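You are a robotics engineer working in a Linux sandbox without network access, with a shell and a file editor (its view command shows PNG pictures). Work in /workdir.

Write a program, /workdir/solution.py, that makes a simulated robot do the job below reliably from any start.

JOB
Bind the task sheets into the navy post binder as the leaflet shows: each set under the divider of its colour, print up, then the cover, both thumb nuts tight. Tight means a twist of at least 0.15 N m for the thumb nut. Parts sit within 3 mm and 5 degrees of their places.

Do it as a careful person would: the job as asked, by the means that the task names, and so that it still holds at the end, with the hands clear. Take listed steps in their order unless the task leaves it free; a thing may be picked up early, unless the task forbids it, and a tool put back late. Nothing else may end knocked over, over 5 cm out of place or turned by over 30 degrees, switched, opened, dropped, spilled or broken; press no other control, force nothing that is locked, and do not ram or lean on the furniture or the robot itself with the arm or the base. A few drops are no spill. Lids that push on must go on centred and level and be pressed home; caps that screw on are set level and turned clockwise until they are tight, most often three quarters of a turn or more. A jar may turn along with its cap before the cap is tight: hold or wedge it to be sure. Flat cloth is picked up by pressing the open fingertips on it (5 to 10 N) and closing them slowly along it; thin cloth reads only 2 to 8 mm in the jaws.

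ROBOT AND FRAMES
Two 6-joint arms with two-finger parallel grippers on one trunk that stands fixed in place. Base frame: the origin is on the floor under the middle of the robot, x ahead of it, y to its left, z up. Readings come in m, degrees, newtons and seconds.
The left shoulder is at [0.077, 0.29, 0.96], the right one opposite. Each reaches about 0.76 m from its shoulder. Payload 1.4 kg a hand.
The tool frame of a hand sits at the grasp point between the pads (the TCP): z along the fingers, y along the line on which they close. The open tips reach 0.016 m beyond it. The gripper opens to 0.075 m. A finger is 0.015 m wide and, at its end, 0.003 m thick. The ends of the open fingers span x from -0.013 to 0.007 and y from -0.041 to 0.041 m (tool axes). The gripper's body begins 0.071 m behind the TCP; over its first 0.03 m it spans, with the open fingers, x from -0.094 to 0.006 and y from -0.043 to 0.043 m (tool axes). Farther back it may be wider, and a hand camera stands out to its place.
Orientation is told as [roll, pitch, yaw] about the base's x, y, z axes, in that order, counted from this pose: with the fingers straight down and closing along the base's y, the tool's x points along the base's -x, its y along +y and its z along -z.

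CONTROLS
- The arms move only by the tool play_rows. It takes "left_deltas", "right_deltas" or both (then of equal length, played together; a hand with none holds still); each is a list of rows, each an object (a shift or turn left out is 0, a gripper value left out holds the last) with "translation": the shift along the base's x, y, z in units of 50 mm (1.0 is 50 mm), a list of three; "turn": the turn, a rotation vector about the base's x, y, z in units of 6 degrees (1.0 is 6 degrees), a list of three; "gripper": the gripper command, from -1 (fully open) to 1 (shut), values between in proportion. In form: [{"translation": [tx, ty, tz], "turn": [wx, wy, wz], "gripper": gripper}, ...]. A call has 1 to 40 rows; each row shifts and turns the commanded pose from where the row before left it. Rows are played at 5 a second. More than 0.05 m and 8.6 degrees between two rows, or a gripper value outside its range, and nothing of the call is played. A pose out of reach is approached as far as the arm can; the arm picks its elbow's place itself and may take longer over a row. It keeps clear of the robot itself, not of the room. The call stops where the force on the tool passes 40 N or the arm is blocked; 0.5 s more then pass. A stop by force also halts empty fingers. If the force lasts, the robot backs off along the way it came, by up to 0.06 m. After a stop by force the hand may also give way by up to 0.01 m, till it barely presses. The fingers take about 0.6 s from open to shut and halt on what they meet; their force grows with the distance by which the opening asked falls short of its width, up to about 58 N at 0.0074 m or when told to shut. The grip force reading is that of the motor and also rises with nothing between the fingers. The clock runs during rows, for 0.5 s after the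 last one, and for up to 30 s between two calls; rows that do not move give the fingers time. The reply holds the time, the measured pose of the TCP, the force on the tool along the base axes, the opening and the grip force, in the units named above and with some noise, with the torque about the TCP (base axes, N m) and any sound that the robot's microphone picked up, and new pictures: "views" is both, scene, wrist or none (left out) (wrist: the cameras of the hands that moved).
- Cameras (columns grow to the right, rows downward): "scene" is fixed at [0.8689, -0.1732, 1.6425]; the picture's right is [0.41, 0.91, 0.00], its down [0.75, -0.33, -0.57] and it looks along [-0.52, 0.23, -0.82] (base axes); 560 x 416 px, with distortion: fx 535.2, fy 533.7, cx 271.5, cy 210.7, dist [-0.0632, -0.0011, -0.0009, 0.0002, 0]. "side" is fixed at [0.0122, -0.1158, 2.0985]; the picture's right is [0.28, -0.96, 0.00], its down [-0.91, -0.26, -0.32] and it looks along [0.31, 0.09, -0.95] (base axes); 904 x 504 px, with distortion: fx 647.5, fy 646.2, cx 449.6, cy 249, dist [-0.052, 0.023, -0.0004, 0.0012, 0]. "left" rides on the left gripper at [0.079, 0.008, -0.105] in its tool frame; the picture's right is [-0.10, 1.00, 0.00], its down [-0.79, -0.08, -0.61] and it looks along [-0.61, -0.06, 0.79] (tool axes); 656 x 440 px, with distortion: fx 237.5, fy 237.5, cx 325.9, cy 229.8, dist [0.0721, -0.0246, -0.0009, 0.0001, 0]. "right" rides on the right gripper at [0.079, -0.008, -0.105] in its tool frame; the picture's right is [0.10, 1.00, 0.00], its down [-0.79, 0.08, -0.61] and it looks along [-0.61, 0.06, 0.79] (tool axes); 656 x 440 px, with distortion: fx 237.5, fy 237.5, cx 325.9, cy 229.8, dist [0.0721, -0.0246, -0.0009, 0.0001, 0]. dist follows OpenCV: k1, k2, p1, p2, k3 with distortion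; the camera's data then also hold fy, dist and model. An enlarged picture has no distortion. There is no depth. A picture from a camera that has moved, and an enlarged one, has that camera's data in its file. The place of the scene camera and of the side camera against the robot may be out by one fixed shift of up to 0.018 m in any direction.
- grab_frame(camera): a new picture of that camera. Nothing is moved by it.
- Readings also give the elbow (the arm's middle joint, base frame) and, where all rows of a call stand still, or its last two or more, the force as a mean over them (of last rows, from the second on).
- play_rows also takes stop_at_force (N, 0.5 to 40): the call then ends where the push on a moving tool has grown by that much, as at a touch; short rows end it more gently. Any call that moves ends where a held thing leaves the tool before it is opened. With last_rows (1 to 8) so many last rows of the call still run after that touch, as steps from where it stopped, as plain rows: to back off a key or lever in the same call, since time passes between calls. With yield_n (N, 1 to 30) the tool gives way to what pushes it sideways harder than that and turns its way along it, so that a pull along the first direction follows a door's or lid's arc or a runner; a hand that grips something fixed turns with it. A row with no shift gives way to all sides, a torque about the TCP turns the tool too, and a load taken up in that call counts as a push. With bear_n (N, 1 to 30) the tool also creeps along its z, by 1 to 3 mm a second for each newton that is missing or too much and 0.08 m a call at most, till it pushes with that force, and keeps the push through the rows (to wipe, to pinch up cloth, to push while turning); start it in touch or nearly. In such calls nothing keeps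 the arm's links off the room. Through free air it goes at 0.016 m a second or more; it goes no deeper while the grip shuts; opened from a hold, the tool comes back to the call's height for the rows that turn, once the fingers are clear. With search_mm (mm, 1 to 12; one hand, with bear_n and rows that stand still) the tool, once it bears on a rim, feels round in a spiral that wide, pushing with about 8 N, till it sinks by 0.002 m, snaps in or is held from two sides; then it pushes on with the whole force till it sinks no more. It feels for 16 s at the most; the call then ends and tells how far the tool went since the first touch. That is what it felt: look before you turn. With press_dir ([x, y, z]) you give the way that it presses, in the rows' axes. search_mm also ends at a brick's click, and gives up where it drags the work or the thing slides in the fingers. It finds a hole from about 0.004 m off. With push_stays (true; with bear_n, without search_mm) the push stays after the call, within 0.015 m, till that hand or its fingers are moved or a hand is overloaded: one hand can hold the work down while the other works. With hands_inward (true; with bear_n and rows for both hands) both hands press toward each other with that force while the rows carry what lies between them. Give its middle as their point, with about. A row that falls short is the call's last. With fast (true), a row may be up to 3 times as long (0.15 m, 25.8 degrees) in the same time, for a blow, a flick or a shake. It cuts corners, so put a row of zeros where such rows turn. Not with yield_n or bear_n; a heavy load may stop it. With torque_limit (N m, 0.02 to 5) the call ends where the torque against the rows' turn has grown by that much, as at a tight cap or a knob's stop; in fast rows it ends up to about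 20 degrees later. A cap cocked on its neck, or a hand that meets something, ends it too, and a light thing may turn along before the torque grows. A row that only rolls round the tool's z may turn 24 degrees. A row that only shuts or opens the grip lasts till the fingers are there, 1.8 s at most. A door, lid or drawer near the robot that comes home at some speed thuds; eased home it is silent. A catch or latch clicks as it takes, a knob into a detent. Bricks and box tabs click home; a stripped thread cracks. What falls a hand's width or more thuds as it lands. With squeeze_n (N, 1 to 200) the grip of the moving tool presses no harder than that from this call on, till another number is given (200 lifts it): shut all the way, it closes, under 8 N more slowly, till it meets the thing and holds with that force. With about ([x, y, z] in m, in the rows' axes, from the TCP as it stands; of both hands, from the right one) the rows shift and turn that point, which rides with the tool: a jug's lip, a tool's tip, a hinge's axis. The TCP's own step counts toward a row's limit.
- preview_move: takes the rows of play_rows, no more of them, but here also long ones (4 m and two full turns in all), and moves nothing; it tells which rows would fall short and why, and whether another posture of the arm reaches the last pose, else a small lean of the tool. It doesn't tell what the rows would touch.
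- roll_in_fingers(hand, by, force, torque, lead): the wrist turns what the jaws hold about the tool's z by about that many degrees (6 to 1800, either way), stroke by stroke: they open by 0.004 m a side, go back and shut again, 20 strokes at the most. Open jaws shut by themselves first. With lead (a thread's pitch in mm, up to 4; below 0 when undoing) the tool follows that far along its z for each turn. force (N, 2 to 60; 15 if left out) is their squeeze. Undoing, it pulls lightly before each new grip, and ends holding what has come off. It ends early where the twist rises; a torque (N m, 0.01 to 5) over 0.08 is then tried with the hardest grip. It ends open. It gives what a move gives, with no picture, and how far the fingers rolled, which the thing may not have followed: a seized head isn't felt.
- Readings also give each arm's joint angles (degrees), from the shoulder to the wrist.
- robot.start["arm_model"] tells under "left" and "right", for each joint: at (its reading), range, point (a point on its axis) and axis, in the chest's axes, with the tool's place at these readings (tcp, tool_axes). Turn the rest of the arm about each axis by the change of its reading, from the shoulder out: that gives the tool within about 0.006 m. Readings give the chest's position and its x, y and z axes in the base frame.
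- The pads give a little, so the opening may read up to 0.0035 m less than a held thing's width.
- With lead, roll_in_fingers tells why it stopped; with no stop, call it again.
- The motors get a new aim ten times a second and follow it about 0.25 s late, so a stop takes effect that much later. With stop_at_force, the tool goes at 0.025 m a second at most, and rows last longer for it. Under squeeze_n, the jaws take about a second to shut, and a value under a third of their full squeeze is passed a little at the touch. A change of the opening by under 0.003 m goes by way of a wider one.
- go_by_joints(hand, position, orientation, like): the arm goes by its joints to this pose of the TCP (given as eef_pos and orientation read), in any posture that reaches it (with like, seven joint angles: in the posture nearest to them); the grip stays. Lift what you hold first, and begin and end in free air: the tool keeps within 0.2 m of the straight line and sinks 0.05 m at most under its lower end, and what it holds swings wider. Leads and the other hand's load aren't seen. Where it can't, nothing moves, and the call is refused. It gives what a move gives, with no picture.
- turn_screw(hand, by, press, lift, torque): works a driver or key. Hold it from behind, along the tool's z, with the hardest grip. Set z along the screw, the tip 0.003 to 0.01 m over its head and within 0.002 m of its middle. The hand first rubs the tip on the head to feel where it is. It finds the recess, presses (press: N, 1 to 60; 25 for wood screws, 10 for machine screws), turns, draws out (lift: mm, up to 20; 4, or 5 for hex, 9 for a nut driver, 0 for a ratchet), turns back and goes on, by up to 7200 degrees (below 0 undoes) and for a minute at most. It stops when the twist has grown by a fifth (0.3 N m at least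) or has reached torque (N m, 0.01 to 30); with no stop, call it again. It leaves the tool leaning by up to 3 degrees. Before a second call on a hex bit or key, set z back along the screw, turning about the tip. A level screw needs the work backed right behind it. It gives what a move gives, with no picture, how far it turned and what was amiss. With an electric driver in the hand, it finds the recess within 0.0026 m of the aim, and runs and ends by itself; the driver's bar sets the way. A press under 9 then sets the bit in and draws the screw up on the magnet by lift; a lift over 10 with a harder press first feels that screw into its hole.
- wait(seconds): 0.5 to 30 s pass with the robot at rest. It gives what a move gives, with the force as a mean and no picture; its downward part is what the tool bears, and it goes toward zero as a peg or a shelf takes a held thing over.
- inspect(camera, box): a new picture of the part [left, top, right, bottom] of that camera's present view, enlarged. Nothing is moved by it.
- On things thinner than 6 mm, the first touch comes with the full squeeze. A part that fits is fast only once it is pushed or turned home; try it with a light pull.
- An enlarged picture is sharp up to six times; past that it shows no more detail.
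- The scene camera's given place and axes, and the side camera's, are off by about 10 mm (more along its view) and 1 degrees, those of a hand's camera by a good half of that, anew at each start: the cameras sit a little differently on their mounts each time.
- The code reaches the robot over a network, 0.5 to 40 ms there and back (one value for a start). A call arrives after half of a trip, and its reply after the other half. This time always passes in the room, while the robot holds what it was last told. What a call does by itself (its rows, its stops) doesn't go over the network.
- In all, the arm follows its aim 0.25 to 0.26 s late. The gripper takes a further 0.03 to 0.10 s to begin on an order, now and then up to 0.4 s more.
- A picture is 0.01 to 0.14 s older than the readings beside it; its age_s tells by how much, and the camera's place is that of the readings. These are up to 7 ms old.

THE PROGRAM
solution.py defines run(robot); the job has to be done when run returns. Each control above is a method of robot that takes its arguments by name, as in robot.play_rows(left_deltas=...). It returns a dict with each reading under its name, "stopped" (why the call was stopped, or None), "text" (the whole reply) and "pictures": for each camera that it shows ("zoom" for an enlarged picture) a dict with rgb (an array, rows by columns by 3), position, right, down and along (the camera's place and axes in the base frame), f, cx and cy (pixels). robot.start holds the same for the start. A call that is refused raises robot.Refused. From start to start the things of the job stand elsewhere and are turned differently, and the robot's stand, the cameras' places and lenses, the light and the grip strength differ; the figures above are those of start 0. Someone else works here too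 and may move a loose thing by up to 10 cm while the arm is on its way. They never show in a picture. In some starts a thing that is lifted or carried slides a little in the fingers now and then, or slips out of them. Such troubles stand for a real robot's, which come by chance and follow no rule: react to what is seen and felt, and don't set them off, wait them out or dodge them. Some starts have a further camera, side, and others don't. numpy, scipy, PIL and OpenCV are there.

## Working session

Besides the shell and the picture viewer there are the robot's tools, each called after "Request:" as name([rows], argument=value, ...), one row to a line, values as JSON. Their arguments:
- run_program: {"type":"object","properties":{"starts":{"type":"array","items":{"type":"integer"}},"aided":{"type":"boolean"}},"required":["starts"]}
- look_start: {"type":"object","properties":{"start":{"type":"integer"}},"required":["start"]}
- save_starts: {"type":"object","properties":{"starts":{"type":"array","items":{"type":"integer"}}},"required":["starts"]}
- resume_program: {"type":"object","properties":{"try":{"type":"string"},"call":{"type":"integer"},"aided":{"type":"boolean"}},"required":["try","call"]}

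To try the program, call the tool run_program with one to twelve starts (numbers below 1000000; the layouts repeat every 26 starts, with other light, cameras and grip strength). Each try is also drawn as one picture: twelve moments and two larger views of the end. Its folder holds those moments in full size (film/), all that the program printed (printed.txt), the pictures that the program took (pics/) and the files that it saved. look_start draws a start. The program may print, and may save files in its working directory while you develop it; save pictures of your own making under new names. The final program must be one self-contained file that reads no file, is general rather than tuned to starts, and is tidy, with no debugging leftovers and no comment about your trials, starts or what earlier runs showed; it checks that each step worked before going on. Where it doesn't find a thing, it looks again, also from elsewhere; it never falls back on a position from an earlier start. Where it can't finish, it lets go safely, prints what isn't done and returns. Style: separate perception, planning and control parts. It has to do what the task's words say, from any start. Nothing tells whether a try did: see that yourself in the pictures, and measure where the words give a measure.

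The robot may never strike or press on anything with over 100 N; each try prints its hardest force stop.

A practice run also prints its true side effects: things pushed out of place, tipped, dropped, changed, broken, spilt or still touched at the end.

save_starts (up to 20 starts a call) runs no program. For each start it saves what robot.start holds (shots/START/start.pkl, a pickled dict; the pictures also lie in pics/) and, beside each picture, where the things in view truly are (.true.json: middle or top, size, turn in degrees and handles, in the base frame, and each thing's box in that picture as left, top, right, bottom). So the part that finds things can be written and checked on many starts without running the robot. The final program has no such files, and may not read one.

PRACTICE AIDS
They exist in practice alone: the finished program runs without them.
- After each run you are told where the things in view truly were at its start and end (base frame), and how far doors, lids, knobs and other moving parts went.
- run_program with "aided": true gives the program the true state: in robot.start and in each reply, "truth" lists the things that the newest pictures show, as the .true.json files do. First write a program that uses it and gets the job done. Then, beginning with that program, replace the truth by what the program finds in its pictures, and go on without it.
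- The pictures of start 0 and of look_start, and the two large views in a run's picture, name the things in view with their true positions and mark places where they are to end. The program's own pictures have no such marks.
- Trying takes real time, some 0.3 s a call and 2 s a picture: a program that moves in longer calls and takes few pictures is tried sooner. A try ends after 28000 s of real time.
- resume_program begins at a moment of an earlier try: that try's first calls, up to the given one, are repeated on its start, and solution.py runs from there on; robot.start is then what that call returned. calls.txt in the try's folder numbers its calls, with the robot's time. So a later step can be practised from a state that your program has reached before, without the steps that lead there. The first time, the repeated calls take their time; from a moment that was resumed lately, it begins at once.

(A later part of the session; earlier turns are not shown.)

```bash
cd /workdir/dev/src; cat 45_eyes.py 50_plan.py
```

```text
class Eyes:
    """Takes pictures and brings what they show into the belief."""

    def __init__(self, robot, scene):
        self.robot, self.scene, self.belief = robot, scene, scene.belief
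        self.fixed = [camera for camera in robot.start["pictures"] if camera not in HANDS]
        self.wood = {camera: desk_tint(Picture(data), self.place_of(camera))
                     for camera, data in robot.start["pictures"].items()}

    def place_of(self, camera):
        return self.scene.pose(f"{camera} camera")

    def look(self, camera, *details):
        """A picture, followed by an enlargement for each set of points in the base frame that is in view."""
        reply = self.robot.grab_frame(camera=camera)
        if "left_eef_pos" in reply:
            self.belief.take_readings(reply)
        wide = Picture(reply["pictures"][camera], self.wood[camera])
        return [wide] + [zoom for points in details for zoom in self.enlarge(camera, wide, points)]

    def enlarge(self, camera, wide, points):
        """A list with an enlargement round some points, empty if they are out of view."""
        seen = move(inverse(self.place_of(camera)), points)
        pixels = wide.project(seen)
        middle, half = (pixels.max(0) + pixels.min(0)) / 2, (pixels.max(0) - pixels.min(0)) / 2
        if seen[:, 2].min() < 0.02 or not wide.contains(middle, 0):
            return []
        half = wide.size / 2 * np.clip((2 * half / wide.size).max(), 1 / 6, 0.8)
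        middle = np.clip(middle, half, wide.size - half)
        box = np.rint(np.r_[middle - half, middle + half]).astype(int).tolist()
        return [Picture(self.robot.inspect(camera=camera, box=box)["pictures"]["zoom"], self.wood[camera])]

    def round_posts(self, back=0.0):
        """The region to enlarge for the posts' tips and the holes of a sheet that is held so far back."""
        return move(self.scene.pose("binder"), grid([-0.022, 0.02 + back], [-0.052, 0.052], [0.02, 0.045 + back / 2]))

    def round_nut(self, name):
        return self.scene.pose(name)[:3, 3] + grid(*[[-0.022, 0.022]] * 3)

    def screen(self, camera, without=(), margin=0.0):
        scene, back = self.scene, inverse(self.place_of(camera))
        solids = scene.solids(without=("desk", "rear", "unseen", "beam", *without)) + [(np.eye(4), BEAM_SLAB)]
        solids += [(scene.pose(name), box) for name in scene.held.values()
                   if name and name not in without for box in scene.boxes(name)]
        centres, radii = map(np.concatenate, zip(*(scene.balls(h, camera=h != camera, load=False) for h in HANDS)))
        return Screen([(back @ pose, (low - margin, high + margin)) for pose, (low, high) in solids],
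                      move(back, centres), radii + 2 * MM)

    # ----- things where they are expected -----

    def fit(self, camera, name, shape, pictures, without=()):
        guess, doubt = self.scene.pose(name, f"{camera} camera"), 2 * self.belief.doubt(name, f"{camera} camera")
        screen = Screen([]) if name == camera else self.screen(camera, (name, *without))
        fit = fit_shape(pictures[:1], shape, guess, doubt, screen)
        if len(pictures) > 1:
            if fit.share > 0.6 and fit.count > 80:
                guess, doubt = fit.pose, np.linalg.inv(np.linalg.inv(doubt) + fit.information / 16)
            fit = fit_shape(pictures, shape, guess, doubt, screen)
        return fit

    def measure(self, camera, name, shape, pictures, without=(), share=0.6, count=40):
        """Fit a thing where it is expected, and tell if it is there."""
        fit = self.fit(camera, name, shape, pictures, without)
        seen = fit.share >= share and fit.count >= count
        if seen:
            self.belief.observe(name, f"{camera} camera", fit.pose, fit.information)
        return seen

    def fingers(self, hand):
        """Learn from the open fingers how the camera sits on its hand."""
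        tips = move(self.scene.pose(hand), grid([-0.025, 0.015], [-0.055, 0.055], [-0.015, 0.025]))
        return self.measure(hand, hand, finger_shape(self.belief.opening[hand]), self.look(hand, tips), share=0.75)

    def sorter(self, hand, pictures):
        sheets = self.scene.filed
        return self.measure(hand, "sorter", sorter_shape(sheets), pictures, [s.name for s in sheets], 0.55, 100)

    def sheet(self, hand, sheet, pictures):
        return self.measure(hand, sheet.name, sheet_shape(sheet), pictures, count=80)

    def top_sheet(self, hand, pictures):
        index = self.scene.bound - 1
        return self.measure(hand, SHEETS[index].name, bound_shape(index), pictures, ["binder"], count=70)

    def binder(self, hand, pictures, posts=True):
        """Measure the binder; once the cover hides its plate, by way of the cover."""
        count = self.scene.bound
        if count < len(SHEETS):
            return self.measure(hand, "binder", binder_shape(count, posts=posts), pictures, count=80)
        self.belief.loosen(SHEETS[-1].name, spread((0.2 * MM, 0.2 * MM, 0), (0, 0, 0.1 * DEG)))
        return self.top_sheet(hand, pictures)

    def posts(self, hand, pictures):
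        return self.measure(hand, "binder", binder_shape(self.scene.bound, plate=False), pictures, count=25)

    def nut(self, hand, name, pictures=None):
        pictures = pictures or self.look(hand, self.round_nut(name))
        return self.measure(hand, name, nut_shape, pictures, share=0.68, count=50)

    # ----- things anywhere on the desk -----

    def spot(self, camera, name, picture):
        """The sorter or the binder by its colours: how well it fits, and its pose."""
        scene = self.scene
        if name == "sorter":
            paint, without = sorter_paint(scene.filed), [sheet.name for sheet in scene.filed]
            places = grid(np.arange(0.28, 0.62, 0.03), np.arange(-0.4, 0.3, 0.02), np.arange(-24, 25, 12) * DEG)
        else:
            paint, without = binder_paint(scene.bound), list(scene.screwed.values())
            places = grid(np.arange(0.24, 0.64, 0.04), np.arange(-0.3, 0.7, 0.04), np.arange(0, 360, 20) * DEG)
        score, pose = search_paint(picture, self.place_of(camera), self.screen(camera, (name, *without)), paint,
                                   [on_desk(*place) for place in places], spread((0.015, 0.012, 0), (0, 0, 8 * DEG)))
        return score, pose if name == "sorter" else pose @ inverse(PLATE_MIDDLE)

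    def hint(self, name):
        """Where the fixed cameras see the sorter or the binder, or None."""
        score, pose = max((self.spot(camera, name, self.look(camera)[0]) for camera in self.fixed),
                          key=lambda pair: pair[0])
        return pose if score > 0.25 else None

    def settle_on(self, hand, name, pose):
        """Start a thing afresh at a pose that a hand's camera has just seen roughly."""
        seen = inverse(self.place_of(hand)) @ pose
        self.belief.place(name, pose, lying(0.05, 15 * DEG))
        self.belief.observe(name, f"{hand} camera", seen, np.diag(spread(0.012, 5 * DEG) ** -2.0))

    def find_sorter(self, hand):
        pictures = self.look(hand)
        score, pose = self.spot(hand, "sorter", pictures[0])
        if score < 0.3:
            return False
        self.settle_on(hand, "sorter", pose)
        for sheet in self.scene.filed:
            if not self.scene.knows(sheet.name):
                self.belief.place(sheet.name, sheet.in_sorter, IN_SLOT, "sorter")
        return self.sorter(hand, pictures)

    def find_binder(self, hand):
        """Find the plate, then see at which of its two long edges the posts stand."""
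        pictures, scene = self.look(hand), self.scene
        score, pose = self.spot(hand, "binder", pictures[0])
        if score < 0.3:
            return False
        ways = []
        for side in (0, np.pi):
            self.settle_on(hand, "binder", pose @ PLATE_MIDDLE @ turn(0, 0, side) @ inverse(PLATE_MIDDLE))
            if self.binder(hand, pictures, posts=False):
                zooms = self.enlarge(hand, pictures[0], self.round_posts())
                fits = [self.fit(hand, "binder", binder_shape(scene.bound, plate=False), zooms or pictures)]
                fits += [self.fit(hand, name, nut_shape, zooms or pictures) for name in scene.screwed.values()]
                ways.append((max(fit.strength * (fit.count > 20) for fit in fits), scene.pose("binder"), zooms))
        ways.sort(key=lambda way: -way[0])
        if not ways or ways[0][0] < max([0.5] + [way[0] + 0.2 for way in ways[1:]]):
            return False
        self.settle_on(hand, "binder", ways[0][1])
        return self.binder(hand, pictures + ways[0][2])

    def nut_spots(self, camera, picture):
        """Where a picture shows what may be a nut that is not known yet."""
        scene = self.scene
        spots = spot_nuts(picture, self.place_of(camera), self.screen(camera, ["binder"], -2 * MM),
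                          ((scene.front - 0.03, -0.55), (scene.back + 0.04, 0.7)))
        known = [scene.pose(name)[:3, 3] for name in scene.nuts]
        apart = 0.02 if camera in HANDS else 0.045
        return [(score, point) for score, point in spots
                if score > 0.52 and all(np.linalg.norm((point - other)[:2]) > apart for other in known)]

    def find_nuts(self, hand, wide, tries=3, near=None):
        """Take up to so many close looks at what may be nuts. Notes those that are, and yields their names."""
        spots = self.nut_spots(hand, wide)
        if near is not None:
            spots.sort(key=lambda spot: 4 * min(0.06, np.linalg.norm((spot[1] - near)[:2])) - spot[0])
        for _, point in spots[:tries]:
            camera = self.place_of(hand)
            eye, bore = camera[:3, 3], point + [0, 0, NUT_HEIGHT / 2]
            pictures = self.enlarge(hand, wide, point + grid(*[[-0.022, 0.022]] * 3)) or [wide]
            screen, fits = self.screen(hand, ["binder", "sorter"]), []
            for posture, height, handicap in nut_postures():
                axis = posture[:3, 2] * np.sign(posture[2, 2]) * NUT_HEIGHT / 2
                level = self.scene.support(point) + height + axis[2]
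                pose = shift(*eye + (bore - eye) * (level - eye[2]) / (bore[2] - eye[2]) - axis) @ posture
                fit = fit_shape(pictures, nut_shape, inverse(camera) @ pose,
                                np.diag(spread(3 * MM, (6 * DEG, 6 * DEG, 0)) ** 2), screen)
                fits.append((fit.share - handicap if fit.count > 60 else 0, fit))
            share, fit = max(fits, key=lambda pair: pair[0])
            if share > 0.7:
                names = (f"thumb nut {i}" for i in itertools.count(1))
                name = next(name for name in names if name not in self.scene.nuts)
                self.belief.place(name, camera @ fit.pose, spread(0.015, (10 * DEG, 10 * DEG, 0)))
                self.belief.observe(name, f"{hand} camera", fit.pose, fit.information)
                self.scene.nuts.append(name)
                yield name

    def desk(self, hand, picture):
        middle = self.scene.pose("sorter")[0, 3]
        return desk_span(picture, self.place_of(hand), self.screen(hand, margin=0.012), middle)


# =============================================================================================
# Planning
# =============================================================================================

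JOINT_MARGIN = np.array([4, 4, 14, 4, 12, 4]) * DEG
TRANSIT_CLEARANCE = 20 * MM
ARM_GAP = 15 * MM       # the arms keep this much farther from each other than from things


def upright(x, y, z, yaw=0.0, tilt=0.0, lean=0.0):
    """A tool pose with the fingers down, tilted away from its camera's side, leant to the left, then turned."""
    return shift(x, y, z) @ turn(0, 0, yaw) @ turn(lean, 0, 0) @ FINGERS_DOWN @ turn(0, -tilt, 0)


class Room:
    """The free room of one arm, as the scene stands now. Joint angles are true ones."""

    def __init__(self, scene, hand, without=(), opening=None, empty=False, alone=False):
        self.arm = scene.belief.arms[hand]
        self.here = scene.belief.true_joints(hand)
        self.error = self.here - scene.belief.joints[hand]
        self.opening = scene.belief.opening[hand] if opening is None else opening
        self.load = None if empty else scene.load(hand)
        self.solids = scene.solids(without)
        self.other = None if alone else scene.balls(OTHER[hand])
        self.front, self.margin = scene.front, JOINT_MARGIN

    def slack(self, joints):
        return self.arm.slack(joints - self.error, self.margin)

    def clearance(self, joints):
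        centres, radii = arm_balls(self.arm, joints, self.opening, self.load)
        gap = np.min([(box_distance(centres, pose, box) - radii).min(-1) for pose, box in self.solids], 0)
        if self.other is not None:
            gap = np.minimum(gap, ball_gap(centres, radii, *self.other) - ARM_GAP)
        if self.load is not None:
            load = centres[..., -len(self.load):, :]
            apart = np.linalg.norm(load[..., None, :] - centres[..., None, :6, :], axis=-1)
            over_desk = load[..., 0].mean(-1) - self.front - 0.01
            gap = np.minimum(gap, np.minimum((apart - radii[:6]).min((-1, -2)), over_desk))
        return gap

    def reach(self, pose, near=None, clearance=None):
        """Joint angles for a tool pose, or None if it is out of reach or has less than that clearance."""
        joints = self.arm.solve(pose, near)
        if joints is None or self.slack(joints) < 0 or (clearance is not None and self.clearance(joints) < clearance):
            return None
        return joints

    def line(self, poses, near=None, clearance=None):
        """Joint angles along straight ways through poses, or None."""
        path = [self.reach(poses[0], near)]
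        for start, end in zip(poses, poses[1:]):
            step = to_step(inverse(start) @ end)
            count = int(max(np.linalg.norm(step[:3]) / 0.012, np.linalg.norm(step[3:]) / (5 * DEG))) + 1
            for i in range(1, count + 1):
                if path[-1] is not None:
                    path.append(self.reach(between(start, end, i / count), path[-1]))
        if path[-1] is None or (clearance is not None and self.clearance(np.array(path)).min() < clearance):
            return None

    def route(self, goal):
        """A way through free air to the goal's joint angles: straight if it can be, else by random trees."""
        ends = np.array([self.here, goal])
        at_ends, slack = self.clearance(ends) - 2 * MM, min(0.0, self.slack(ends).min() - 1e-3)

        def free(a, b):
            steps = np.linspace(a, b, int(np.abs(b - a).max() / (2 * DEG)) + 2)
            for part in (steps[::-4], steps):
                eased = (at_ends + 0.06 * np.linalg.norm(part[:, None] - ends, axis=2)).min(1)
                if (self.clearance(part) < np.minimum(TRANSIT_CLEARANCE, eased)).any():
                    return False
            return self.slack(b) >= slack

        if free(*ends):
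            return ends
        rng = np.random.default_rng(0)
        trees = [[(ends[0], None)], [(ends[1], None)]]
        for attempt in range(1500):
            aim = ends[0] + rng.random() * (ends[1] - ends[0]) + rng.normal(size=6) * rng.uniform(8, 35) * DEG
            own, other = trees[attempt % 2], trees[1 - attempt % 2]
            parent = min(own, key=lambda node: np.linalg.norm(node[0] - aim))
            step = aim - parent[0]
            joints = parent[0] + step * min(1.0, 25 * DEG / np.linalg.norm(step))
            if not free(parent[0], joints):
                continue
            own.append((joints, parent))
            partner = min(other, key=lambda node: np.linalg.norm(node[0] - joints))
            if free(joints, partner[0]):
                path = branch(own[-1])[::-1] + branch(partner)
                return shortened(path if attempt % 2 == 0 else path[::-1], free)
        raise Trouble("no free way for the arm")


def ball_gap(centres, radii, other_centres, other_radii):
    squares = (np.square(centres).sum(-1)[..., None] + np.square(other_centres).sum(-1)
               - 2 * centres @ other_centres.T)
    return (np.sqrt(np.maximum(squares, 0)) - radii[:, None] - other_radii).min((-1, -2))


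def branch(node):
    return [node[0]] + (branch(node[1]) if node[1] else [])


def shortened(path, free):
    for _ in range(2):
        points = [a + (b - a) * share for a, b in zip(path, path[1:]) for share in (0, 0.5)] + [path[-1]]
        path, at = [points[0]], 0
        while at < len(points) - 1:
            at = next((i for i in range(len(points) - 1, at + 1, -1) if free(points[at], points[i])), at + 1)
            path.append(points[at])


GAZE = unit(np.array([0.0, -0.32, 1.0]))     # in a hand camera's frame: clear of the fingers


def viewpoints(scene, hand, point, distance=0.27, yaws=(0, -25, 25, -50, 50, -75, 75), tilts=(0, 12, 24, 36)):
    """Joint angles, the likeliest first, at which a hand's camera has a point in view above the fingers."""
    room = Room(scene, hand)
    in_tool = move(scene.pose(f"{hand} camera", hand), distance * GAZE)
    for yaw, tilt in sorted(itertools.product(yaws, tilts), key=lambda pair: abs(pair[0] - yaws[0]) + 2 * pair[1]):
        joints = room.reach(upright(*point, yaw * DEG, tilt * DEG) @ shift(*-in_tool), clearance=TRANSIT_CLEARANCE)
        if joints is not None:
            yield joints
```

```bash
cd /workdir/dev/src; cat 55_task.py 60_ctl.py
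```

```text
SHEET_OPENING = 0.016
SHEET_PITCH = 8 * DEG      # the fore edge rides higher than the holes, for the gripper's body to clear the desk


def sheet_grasp(sheet, tilt=30 * DEG, along=-0.04, depth=0.006):
    """The tool's pose in a sheet's frame: on the fore edge, pointing at the sheet's middle."""
    square = frame(np.array([[0.0, 0.0, -1.0], [-1.0, 0.0, 0.0], [0.0, 1.0, 0.0]]))
    return shift(sheet.fore - depth, along, 0) @ square @ turn(0, -tilt, 0)


def sheet_exit(scene):
    """Tool poses that take the carried sheet, within its own plane, to where it is free of the sorter."""
    room, tool, sorter = Room(scene, "right", alone=True), scene.pose("right"), scene.pose("sorter")
    first = shift(0, 0, 0.04) @ tool
    ways = grid([0.08, 0.12, 0.16, 0.18, 0.2], [0.0, 0.03, 0.06, 0.09], np.array([0, -10, -20, 10]) * DEG)
    for up, back, swing in sorted(ways, key=lambda way: way[0] + way[1] + 0.15 * abs(way[2])):
        end = shift(*tool[:3, 3] + [0, 0, up] - back * sorter[:3, 0]) @ turn(*swing * sorter[:3, 1]) @ frame(tool[:3, :3])
        joints = room.reach(end, room.here, TRANSIT_CLEARANCE)
        if joints is None:
            continue
        load = move(end, room.load[:, :3]) + np.array([0.03, 0.06, 0.09])[:, None, None] * sorter[:3, 1]
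        if (min(box_distance(load, *solid).min() for solid in room.solids) > TRANSIT_CLEARANCE
                and room.line([first, end], room.here) is not None):
            return first, end
    raise Trouble("the sheet has no way out of the sorter")


def over_posts(height, back=0.0):
    """A carried sheet's pose in the binder's frame, with its holes so high over the desk."""
    return shift(back, 0, height) @ turn(0, -SHEET_PITCH, 0)


def filing_ease(room, binder):
    """Below zero if the right arm cannot lay sheets into a binder that stands so."""
    ease, joints = np.inf, None
    for sheet, height, back in ((SHEETS[0], 0.028, 0), (SHEETS[-1], 0.028, 0.05), (SHEETS[0], 0.07, 0.04)):
        joints = room.arm.solve(binder @ over_posts(height, back) @ sheet_grasp(sheet), joints)
        if joints is None:
            return -1.0
        ease = min(ease, room.slack(joints) / (10 * DEG), (room.clearance(joints) - 0.008) / 0.025)
    return ease


def filing_room(scene):
    return Room(scene, "right", without=("desk", "binder"), opening=0.01, empty=True, alone=True)


def binder_suits(scene):
    binder = scene.pose("binder")
    return filing_ease(filing_room(scene), binder) > 0.1 and plate_gap(scene, [binder @ PLATE_MIDDLE])[0] > 0


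def plate_gap(scene, middles):
    """For poses of the plate's middle: its least distance from the things on the desk and from the desk's edge."""
    half = (PLATE[1] - PLATE[0]) / 2
    rim = np.array([p for p in grid(np.linspace(-1, 1, 12), np.linspace(-1, 1, 15), [1.0]) if np.abs(p[:2]).max() == 1])
    points = np.array([move(pose, rim * half) for pose in middles])
    gaps = [box_distance(points, *solid).min(1) for solid in scene.solids(without=("desk", "binder"))]
    return np.min(gaps + [np.array([pose[0, 3] for pose in middles]) - scene.front - 0.08], 0)


def binder_way(scene):
    """Poses along which the binder's middle gets to a place that suits the right arm."""
    start, room = scene.pose("binder") @ PLATE_MIDDLE, filing_room(scene)
    middle = (scene.front + scene.back) / 2
    places = []
    for x, y, yaw in grid(middle + np.array([-0.04, -0.02, 0, 0.02]), np.arange(0.26, 0.47, 0.04),
                          np.arange(-120, -59, 15) * DEG):
        place = on_desk(x, y, yaw)
        ease = min(filing_ease(room, place @ inverse(PLATE_MIDDLE)), (plate_gap(scene, [place])[0] - 0.01) / 0.02, 1)
        places.append((ease - 0.1 * abs(wrap(yaw - yaw_of(start))) - abs(x - middle) - 0.5 * abs(y - 0.38), place))
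    ease, goal = max(places, key=lambda pair: pair[0])
    ways = []
    for x, y, laps in grid(middle + np.array([-0.05, -0.025, 0]), np.arange(0.2, 0.47, 0.05), [0, 1]):
        angle = wrap(yaw_of(goal) - yaw_of(start))
        angle -= laps * np.sign(angle) * 2 * np.pi
        for early, late in ((0, 1), (0.5, 0.5), (0, 0.5)):
            stops = np.array([[*start[:2, 3], 0], [x, y, early * angle], [x, y, late * angle], [*goal[:2, 3], angle]])
            steps = [a + (b - a) * share for a, b in zip(stops, stops[1:])
                     for share in np.linspace(0, 1, int(np.linalg.norm((b - a) * [1, 1, 0.12]) / 0.015) + 2)[1:]]
            way = [on_desk(sx, sy, yaw_of(start) + yaw) for sx, sy, yaw in steps]
            ways.append((len(way) + 400 * np.maximum(0, 0.012 - plate_gap(scene, way)).sum(), way))
    return min(ways, key=lambda pair: pair[0])[1]


POST_OPENING = 0.026


def post_stroke(scene, way):
    """The grasp of a post, in the binder's frame, that gets farthest along a way, and how many steps it gets."""
    room, binder = Room(scene, "left", without=("desk", "binder"), opening=POST_OPENING), scene.pose("binder")
    best = (0, 0, None)
    for post, yaw, tilt in itertools.product(POSTS, np.arange(-120, 121, 20) * DEG, np.array([0, 15, 30]) * DEG):
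        height = min(stack_top(scene.bound) + 0.008 + 0.008 * np.sin(tilt), POST_TOP - 0.006)
        pose = upright(*move(binder, post + [0, 0, height]), yaw, tilt) @ shift(0, 0, -TIP_Z)
        joints = room.reach(pose, clearance=0.008)
        if joints is None or room.reach(shift(0, 0, 0.07) @ pose, joints, 0.008) is None:
            continue
        grasp, path = inverse(binder) @ pose, []
        for middle in way:
            joints = room.reach(middle @ inverse(PLATE_MIDDLE) @ grasp, joints)
            if joints is None:
                break
            path.append(joints)
        if path:
            gaps = room.clearance(np.array(path))
            steps = int(np.argmax(np.r_[gaps < 0.008, True]))
            merit = steps - tilt / (10 * DEG) + min(1, room.slack(np.array(path)).min() / (10 * DEG))
            if steps and (best[2] is None or merit > best[0]):
                best = (merit, steps, grasp)
    return best[2], best[1]


NUT_OPENING = 0.042
STROKE_OPENING = 0.035
NUT_APPROACH = 0.05
STROKE_TILT = np.arctan(ROLL_AXIS_X / WRIST_Z)     # the wrist stands still over the nut while the hand turns


def nut_grasp(yaw, tilt=0.0):
    """The tool's pose in a nut's frame, with the fingertips a little past the middle of its wheel."""
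    return upright(0, 0, (NUT_HEIGHT - NUT_WHEEL) / 2, yaw, tilt) @ shift(0, 0, 0.0035 - TIP_Z)


def nut_ease(room, pose):
    """Below zero if a hand cannot come down to a tool pose at a nut."""
    joints = room.reach(shift(0, 0, 0.006) @ pose)
    above = None if joints is None else room.reach(pose @ shift(0, 0, -NUT_APPROACH), joints)
    if above is None:
        return -1.0
    path = np.linspace(joints, above, 4)
    return min(1.0, (room.clearance(path).min() - 0.002) / 0.005, room.slack(path).min() / (8 * DEG))


def fit_to_screw(grasp):
    """Whether a nut that is held so can be set on a post in view of the hand's camera."""
    return grasp[2, 2] < -0.8 and grasp[2, 0] < 0.15 and abs(grasp[2, 1]) < 0.2


def nut_pick(scene, name):
    """The hand that is to take a nut and its grasp, or None."""
    nut, picks = scene.pose(name), []
    for hand in HANDS:
        room = Room(scene, hand, without=[name], opening=NUT_OPENING, alone=True)
        for yaw, tilt in grid(np.arange(0, 360, 15) * DEG, np.array([0, 15, 30, 45, -20, -40]) * DEG):
            grasp = nut_grasp(yaw, tilt)
            pose = nut @ grasp
            if pose[2, 2] < -0.65 and abs(pose[2, 1]) < 0.25 and (ease := nut_ease(room, pose)) > -0.6:
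                direct = hand == "left" and fit_to_screw(grasp) and ease > 0
                handy = STROKE_TILT if hand == "left" else 30 * DEG
                awkward = 2 * abs(tilt - handy) + 0.1 * abs(yaw_of(pose @ FINGERS_DOWN))
                picks.append((ease + 4 * min(ease, 0) + 2 * direct - awkward, hand, grasp))
    return max(picks, key=lambda pick: pick[0])[1:] if picks else None


def nut_stop(scene, hand, name):
    """A level, free place for a carried nut to be set down, from which the left hand can take it squarely."""
    room, grasp = Room(scene, hand, opening=NUT_OPENING, empty=True, alone=True), scene.pose(hand, name)
    left = Room(scene, "left", opening=NUT_OPENING, empty=True, alone=True)
    around = grid([-0.018, 0, 0.018], [-0.018, 0, 0.018], [0.004])
    solids, stops = scene.solids(without=["desk"]), []
    for x, y in grid(scene.front + np.geomspace(0.02, 0.15, 8), np.arange(-0.09, 0.25, 0.03)):
        foot = np.array([x, y, scene.support([x, y, 0])])
        if (foot[2] > DESK_Z + 0.01 or any(scene.support(foot + offset) != foot[2] for offset in around)
                or min(box_distance(foot + around, *solid).min() for solid in solids) < 0.002):
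            continue
        lies = shift(*foot) @ shift(0, 0, NUT_HEIGHT / 2)
        onward = max(nut_ease(left, lies @ nut_grasp(yaw * DEG, STROKE_TILT)) for yaw in (-60, -20, 20))
        for yaw in np.arange(-20, 101, 30) * DEG * (1 if hand == "right" else -1) if onward > 0 else ():
            place = lies @ turn(0, 0, yaw - yaw_of(grasp @ FINGERS_DOWN))
            ease = min(onward, nut_ease(room, place @ grasp))
            if ease > 0:
                stops.append((ease + min(x - scene.front, 0.06) / 0.05 - 30 * (foot[2] - DESK_Z), place))
    if not stops:
        raise Trouble("there is no place to set a nut down")
    return max(stops, key=lambda stop: stop[0])[1]


def nut_on_post(post, height):
    """A nut's pose in the binder's frame, with its foot so high over a post's tip."""
    return shift(*POSTS[post]) @ shift(0, 0, POST_TOP + NUT_HEIGHT / 2 + height)


def nut_stroke(scene, name, nut, grasp, longest):
    """Angles about a nut's axis, falling, through which the left hand can turn it."""
    room = Room(scene, "left", without=("binder", "desk", name), opening=NUT_OPENING, empty=True)
    angles = np.arange(180, -180, -10) * DEG - yaw_of(nut @ grasp @ FINGERS_DOWN)
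    runs, joints = [[]], None
    for angle in angles:
        joints = room.reach(nut @ turn(0, 0, angle) @ grasp, joints, clearance=0.012)
        if joints is None:
            runs.append([])
        else:
            runs[-1].append(angle)
    run = max(runs, key=len)
    if len(run) < 5:
        raise Trouble("the left hand has no room to turn the thumb nut")
    spare = max(0, len(run) - 1 - round(longest / (10 * DEG)))
    return run[spare // 2:len(run) - (spare + 1) // 2]


# =============================================================================================
# Control
# =============================================================================================

ROW_SHIFT, ROW_TURN = 0.05, 6 * DEG     # the units of play_rows


class Hand:
    """Moves one arm to where the belief says it truly has to be."""

    def __init__(self, robot, scene, name):
        self.robot, self.scene, self.name = robot, scene, name
        self.belief, self.arm = scene.belief, scene.belief.arms[name]
        self.command = self.belief.joints[name].copy()   # the pose last commanded, as joint angles

    @property
    def pose(self):
        return self.belief.pose(self.name)

    @property
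    def opening(self):
        return self.belief.opening[self.name]

    def room(self, **options):
        return Room(self.scene, self.name, **options)

    def play(self, rows, **options):
        """Returns why the rows were stopped, or None."""
        reply = self.robot.play_rows(**{f"{self.name}_deltas": rows}, **options)
        self.belief.take_readings(reply)
        if reply["stopped"]:
            self.rebase()
            load = self.scene.held[self.name]
            if load and "left the tool" in reply["stopped"]:
                self.scene.held[self.name] = None
                self.belief.hang(load, None, spread(0.05, 30 * DEG))
                raise Slipped(f"the {load} slipped out of the fingers")
        return reply["stopped"]

    def rebase(self):
        self.command = self.belief.joints[self.name].copy()

    def follow(self, path, speed, keep_corners=False, **options):
        """Play a way in true joint angles, keeping the command's present lead. Returns why it stopped, or None."""
        motors = np.array([self.belief.joints[self.name]] + [self.belief.motor_joints(self.name, at) for at in path])
        poses = self.arm.forward(motors)
        steps = np.array([to_step(inverse(a) @ b) for a, b in zip(poses, poses[1:])])
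        counts = 1e-6 + np.max([np.linalg.norm(steps[:, :3], axis=1) / (speed / 5),
                                np.linalg.norm(steps[:, 3:], axis=1) / (7.5 * DEG),
                                np.abs(np.diff(motors, axis=0)).max(1) / (speed * 25 * DEG)], 0)
        marks = np.r_[0, np.cumsum(np.ceil(counts) if keep_corners else counts)]
        samples = np.linspace(0, marks[-1], int(np.ceil(marks[-1])) + 1)
        commands = self.command - motors[0] + np.array([np.interp(samples, marks, joint) for joint in motors.T]).T
        poses = self.arm.forward(commands)
        rows = [{"translation": ((b[:3, 3] - a[:3, 3]) / ROW_SHIFT).tolist(),
                 "turn": (Rotation.from_matrix(b[:3, :3] @ a[:3, :3].T).as_rotvec() / ROW_TURN).tolist()}
                for a, b in zip(poses, poses[1:])]
        self.command = commands[-1]
        for first in range(0, len(rows), 40):
            stopped = self.play(rows[first:first + 40], **options)
            if stopped:
                return stopped
        return None

    def travel(self, goal, path=None):
        """Go through free air to true joint angles."""
        stopped = self.follow((self.room().route(goal) if path is None else path)[1:], 0.18, keep_corners=True)
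        if stopped or np.linalg.norm(self.pose[:3, 3] - self.arm.forward(goal)[:3, 3]) > 0.02:
            raise Trouble(f"the {self.name} arm did not get through: {stopped or 'it fell short'}")

    def go_to(self, pose):
        joints = self.room().reach(pose)
        if joints is None:
            raise Trouble(f"a pose is out of the {self.name} arm's reach")
        self.travel(joints)

    def try_slide(self, *poses, speed=0.06, **options):
        """Go straight through tool poses. Returns why it was stopped, or None."""
        room = self.room(alone=True)
        room.margin = np.full(6, 0.5 * DEG)
        path = room.line([self.pose, *poses], room.here)
        if path is None:
            raise Trouble(f"a pose is out of the {self.name} arm's reach")
        return self.follow(path[1:], speed, **options)

    def slide(self, *poses, speed=0.06):
        stopped = self.try_slide(*poses, speed=speed)
        if stopped:
            raise Trouble(f"the {self.name} hand was {stopped}")

    def rise(self, height):
        """Go straight up, as far toward that height as the arm reaches."""
        for share in (1.0, 0.6, 0.3):
            if self.room(alone=True).reach(shift(0, 0, share * height) @ self.pose) is not None:
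                return self.slide(shift(0, 0, share * height) @ self.pose, speed=0.08)

    def settle(self, pose, point=(0.0, 0.0, TIP_Z), within=0.5 * MM, tries=4):
        """Work off the lag of the joints until a point of the tool is where the pose puts it."""
        for _ in range(tries):
            miss = np.linalg.norm(move(self.pose, point) - move(pose, point))
            if miss < within and np.linalg.norm(to_step(inverse(pose) @ self.pose)[3:]) < 0.6 * DEG:
                return
            self.slide(pose)

    def open(self, opening):
        self.scene.held[self.name] = None
        if abs(self.opening - opening) > 1.5 * MM:
            self.play([{"gripper": float(np.clip(1 - 2 * opening / FULL_OPENING, -1, 1))}])

    def shut(self, thinnest=-1.0, thickest=1.0):
        """Grip as hard as the hand can, and tell if what is between the fingers is that thick."""
        self.play([{"gripper": 1.0}], squeeze_n=200)
        return thinnest < self.opening < thickest

    def carry(self, name, sigmas):
        self.belief.hang(name, self.name, sigmas)
        self.scene.held[self.name] = name
```

```bash
cd /workdir/dev/src; head -270 70_job.py
```

```text
# =============================================================================================
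# The job
# =============================================================================================

REST = {"left": upright(0.30, 0.58, 1.03, tilt=15 * DEG), "right": upright(0.28, -0.42, 1.03, tilt=15 * DEG)}
TIGHTENING = 0.23   # N m at which a stroke ends; the job asks for 0.15


class Job:
    def __init__(self, robot):
        self.scene = Scene(robot.start)
        self.belief = self.scene.belief
        self.eyes = Eyes(robot, self.scene)
        self.hands = {name: Hand(robot, self.scene, name) for name in HANDS}
        self.left, self.right = self.hands["left"], self.hands["right"]
        self.tight = set()    # posts whose nut is tight

    def do(self):
        self.persist(self.survey)
        for sheet in SHEETS:
            self.persist(self.bind_sheet, sheet, tries=6)
        self.rest(self.right)
        for post in (1, 0):
            self.persist(self.fasten, post, tries=6)
        self.persist(self.fasten, 1)

    def persist(self, step, *arguments, tries=3):
        for left in reversed(range(tries)):
            try:
                return step(*arguments)
            except Trouble as trouble:
                if not left:
                    raise
                print(f"Trying again: {trouble}.")
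                self.back_off()

    def back_off(self):
        for hand in self.hands.values():
            if hand.room().clearance(hand.room().here) < TRANSIT_CLEARANCE:
                if not self.scene.held[hand.name]:
                    hand.open(hand.opening + 0.012)
                with suppress(Trouble):
                    hand.rise(0.04)

    def undone(self):
        return ([f"the {sheet.name} is not bound" for sheet in SHEETS[self.scene.bound:]]
                + [f"the nut of post {post + 1} is not tight" for post in (0, 1) if post not in self.tight])

    def finish(self):
        for hand in self.hands.values():
            with suppress(Trouble):
                hand.rise(0.05)
            with suppress(Trouble):
                self.rest(hand)

    # ----- looking -----

    def rest(self, hand):
        if np.linalg.norm((hand.pose - REST[hand.name])[:3, 3]) > 0.02:
            hand.go_to(REST[hand.name])

    def look_at(self, hand, point, **options):
        """Bring a hand's camera to bear on a point, and tell if that could be done."""
        for joints in itertools.islice(viewpoints(self.scene, hand.name, point, **options), 3):
            try:
                path = hand.room().route(joints)
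            except Trouble:
                continue
            hand.travel(joints, path)
            return True
        return False

    def find(self, hand, name):
        """Look for the sorter or the binder: from here, where the fixed cameras see it, then along the desk."""
        see = self.eyes.find_sorter if name == "sorter" else self.eyes.find_binder
        if see(hand.name):
            return
        side = 1 if hand is self.left else -1
        for yaw, y in ((0, 0.2), (30, 0.4), (-30, 0.0), (15, 0.3)):
            hint = self.eyes.hint(name)
            point = np.array([0.42, side * y, DESK_Z]) if hint is None else (hint @ PLATE_MIDDLE if name == "binder" else hint)[:3, 3]
            if self.look_at(hand, point, distance=0.34, yaws=(yaw, yaw / 2, 0, -yaw)) and see(hand.name):
                return
        raise Trouble(f"the {name} is not to be found")

    def see_binder(self, *details):
        """Measure the binder with the left camera; if it is not where it was, find it and return False."""
        if self.eyes.binder("left", self.eyes.look("left", *details)):
            return True
        self.find(self.left, "binder")
        return False

    def survey(self):
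        scene, eyes = self.scene, self.eyes
        for hand in HANDS:
            eyes.fingers(hand)
        self.find(self.left, "sorter")
        self.find(self.left, "binder")
        spans = []
        for yaw in (-40, 40):
            self.look_at(self.left, (scene.pose("binder") @ PLATE_MIDDLE)[:3, 3], yaws=(yaw, yaw / 2, 0))
            pictures = eyes.look("left", eyes.round_posts(0.02))
            if not eyes.binder("left", pictures):
                raise Trouble("the binder is not where it was")
            eyes.sorter("left", pictures[:1])
            spans.append(eyes.desk("left", pictures[0]))
            fronts, backs = ([span[i] for span in spans if span[i] is not None] for i in (0, 1))
            scene.front = max(fronts, default=scene.pose("sorter")[0, 3] + SORTER_BASE[0][0] - 0.03)
            scene.back = min(backs, default=scene.pose("sorter")[0, 3] + SORTER_BASE[1][0] + 0.03)
            list(eyes.find_nuts("left", pictures[0], tries=2))
        eyes.fingers("left")
        for yaw in (0, 40):
            self.look_at(self.right, scene.pose("sorter")[:3, 3] + [0, -0.05, 0.1], yaws=(yaw, yaw / 2, 0))
            if not eyes.sorter("right", eyes.look("right")):
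                self.find(self.right, "sorter")
        eyes.fingers("right")

    # ----- the binder -----

    def turn_binder(self):
        """Take the binder by a post and slide it to where the right hand can lay sheets into it."""
        hand, scene = self.left, self.scene
        if not scene.held["right"]:
            self.rest(self.right)
        way = binder_way(scene)
        while way:
            grasp, steps = post_stroke(scene, way)
            if grasp is None:
                raise Trouble("the binder's posts are out of reach")
            hand.open(POST_OPENING)
            hand.go_to(shift(0, 0, 0.07) @ scene.pose("binder") @ grasp)
            for height in (0.035, 0.0):
                if not self.see_binder():
                    return
                hand.slide(shift(0, 0, height) @ scene.pose("binder") @ grasp)
            hand.settle(scene.pose("binder") @ grasp, within=1 * MM)
            if not hand.shut(2 * MM, 6.5 * MM):
                hand.open(POST_OPENING)
                hand.rise(0.07)
                self.find(hand, "binder")
                raise Trouble("the fingers missed the post")
            held = inverse(PLATE_MIDDLE) @ grasp
            stopped = hand.try_slide(*[shift(0, 0, 1.5 * MM) @ middle @ held for middle in way[:steps]], speed=0.1)
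            binder = hand.pose @ inverse(grasp)
            self.belief.place("binder", on_desk(*binder[:2, 3], yaw_of(binder)), lying(0.008, 6 * DEG))
            hand.open(POST_OPENING)
            hand.rise(0.07)
            self.look_at(hand, (scene.pose("binder") @ PLATE_MIDDLE)[:3, 3])
            if not self.see_binder() or stopped:
                return
            way = way[steps:]

    def watch_posts(self):
        """See to it that the binder suits the right hand and that the left camera looks at its posts."""
        scene = self.scene
        for _ in range(6):
            if not binder_suits(scene):
                self.turn_binder()
                continue
            posts = move(scene.pose("binder"), [0.02, 0.01, 0.03])
            if np.linalg.norm(move(self.eyes.place_of("left"), 0.3 * GAZE) - posts) < 0.025:
                return
            if self.look_at(self.left, posts, distance=0.3):
                self.see_binder(self.eyes.round_posts())
        raise Trouble("the binder does not get to a place where it can be filled")

    # ----- the sheets -----

    def bind_sheet(self, sheet):
        scene = self.scene
        if scene.bound > SHEETS.index(sheet):
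            return self.flatten(sheet)
        if not scene.held["right"]:
            if sheet not in scene.filed:
                self.find_sheet(sheet)
            self.watch_posts()
            self.take_sheet(sheet)
        self.watch_posts()
        self.present_sheet(sheet)
        self.thread(sheet)
        self.release_sheet(sheet)
        self.flatten(sheet)

    def find_sheet(self, sheet):
        """Find a sheet that has fallen."""
        hand, scene = self.right, self.scene
        hand.open(SHEET_OPENING)
        self.belief.place(sheet.name, sheet.in_sorter, IN_SLOT + spread((2 * MM, 0.02, 2 * MM), 2 * DEG), "sorter")
        scene.filed.append(sheet)
        self.look_at(hand, move(scene.pose(sheet.name), [0.1, 0, 0]))
        if not self.eyes.sheet("right", sheet, self.eyes.look("right")):
            scene.filed.remove(sheet)
            for camera in self.eyes.fixed + ["left"]:
                self.eyes.look(camera)
            raise RuntimeError(f"the {sheet.name} is lost")

    def take_sheet(self, sheet):
        hand, scene = self.right, self.scene
        grasp = sheet_grasp(sheet)
        hand.open(SHEET_OPENING)
        hand.go_to(shift(0, 0, 0.055) @ scene.pose(sheet.name) @ grasp)
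        pictures = self.eyes.look("right")
        if not self.eyes.sorter("right", pictures):
            self.find(hand, "sorter")
            raise Trouble("the sorter is not where it was")
        self.eyes.sheet("right", sheet, pictures)
        hand.slide(shift(0, 0, 0.03) @ scene.pose(sheet.name) @ grasp)
        hand.slide(scene.pose(sheet.name) @ grasp)
        hand.settle(scene.pose(sheet.name) @ grasp, within=1.5 * MM)
        if not hand.shut(sheet.thickness - 1.7 * MM, sheet.thickness + 1.5 * MM):
            scene.filed.remove(sheet)
            raise Trouble(f"the fingers missed the {sheet.name}")
        hand.carry(sheet.name, spread((2 * MM, 2 * MM, 1 * MM), 2 * DEG))
        scene.filed.remove(sheet)
        hand.slide(*sheet_exit(scene), speed=0.09)

    def present_sheet(self, sheet):
        """Bring the carried sheet under the left camera, and see how it sits in the fingers."""
        hand, scene = self.right, self.scene
        hand.go_to(scene.pose("binder") @ over_posts(0.065, 0.035) @ scene.pose("right", sheet.name))
        pictures = self.eyes.look("left", self.eyes.round_posts(0.035))
        for _ in range(3):
            self.belief.loosen(sheet.name, spread((7 * MM, 7 * MM, 0.5 * MM), (1 * DEG, 1 * DEG, 5 * DEG)))
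            if self.eyes.sheet("left", sheet, pictures):
                break
        else:
            raise Trouble(f"the {sheet.name} is not seen in the hand")
        if not self.eyes.binder("left", pictures):
            self.find(self.left, "binder")
            raise Trouble("the binder is not where it was")

    def hole_miss(self, sheet):
        """Where the lower rims of a sheet's holes are from the posts' tips, in the binder's axes."""
        holes = move(self.scene.pose(sheet.name, "binder"), POSTS - [0, 0, sheet.thickness / 2])
        return holes - POSTS - [0, 0, POST_TOP]

    def steer(self, sheet, height, gain=1.0):
        """Move the carried sheet's holes toward a place so high over the posts' tips."""
        aim = self.scene.pose("binder") @ over_posts(POST_TOP + sheet.thickness / 2 + height)
        self.right.slide(between(self.right.pose, aim @ self.scene.pose("right", sheet.name), gain))

    def see_holes(self, sheet):
        pictures = self.eyes.look("left", self.eyes.round_posts())
        for sigma in (0.7 * MM, 5 * MM):
            self.belief.loosen(sheet.name, spread((sigma, sigma, 0.7 * MM), (0.3 * DEG, 0.3 * DEG, sigma / 0.08)))
            if self.eyes.sheet("left", sheet, pictures):
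                return pictures
        raise Trouble(f"the {sheet.name} is not seen in the hand")

    def thread(self, sheet):
        """Lower the carried sheet in small steps until both posts are through its holes."""
        for attempt in range(4):
            self.steer(sheet, 0.010)
            pictures = self.see_holes(sheet)
            if attempt:
                self.belief.loosen("binder", spread((1.5 * MM, 1.5 * MM, 0), (0, 0, 1 * DEG)))
                if not self.eyes.binder("left", pictures):
                    break
            pressed = 0
            for _ in range(26):
                miss = self.hole_miss(sheet)
                aside, height = np.linalg.norm(miss[:, :2], axis=1).max(), miss[:, 2].mean()
                if height < -5.5 * MM or pressed > 9:
                    break
                sink = height > 4 * MM or aside < 0.9 * MM or height < -2 * MM
                pressed += bool(sink and height < 1.5 * MM)
                self.steer(sheet, height - 3 * MM * sink, gain=0.75)
            self.see_holes(sheet)
            miss = self.hole_miss(sheet)
            if miss[:, 2].max() < -2.5 * MM and np.abs(miss[:, :2]).max() < 4 * MM:
```

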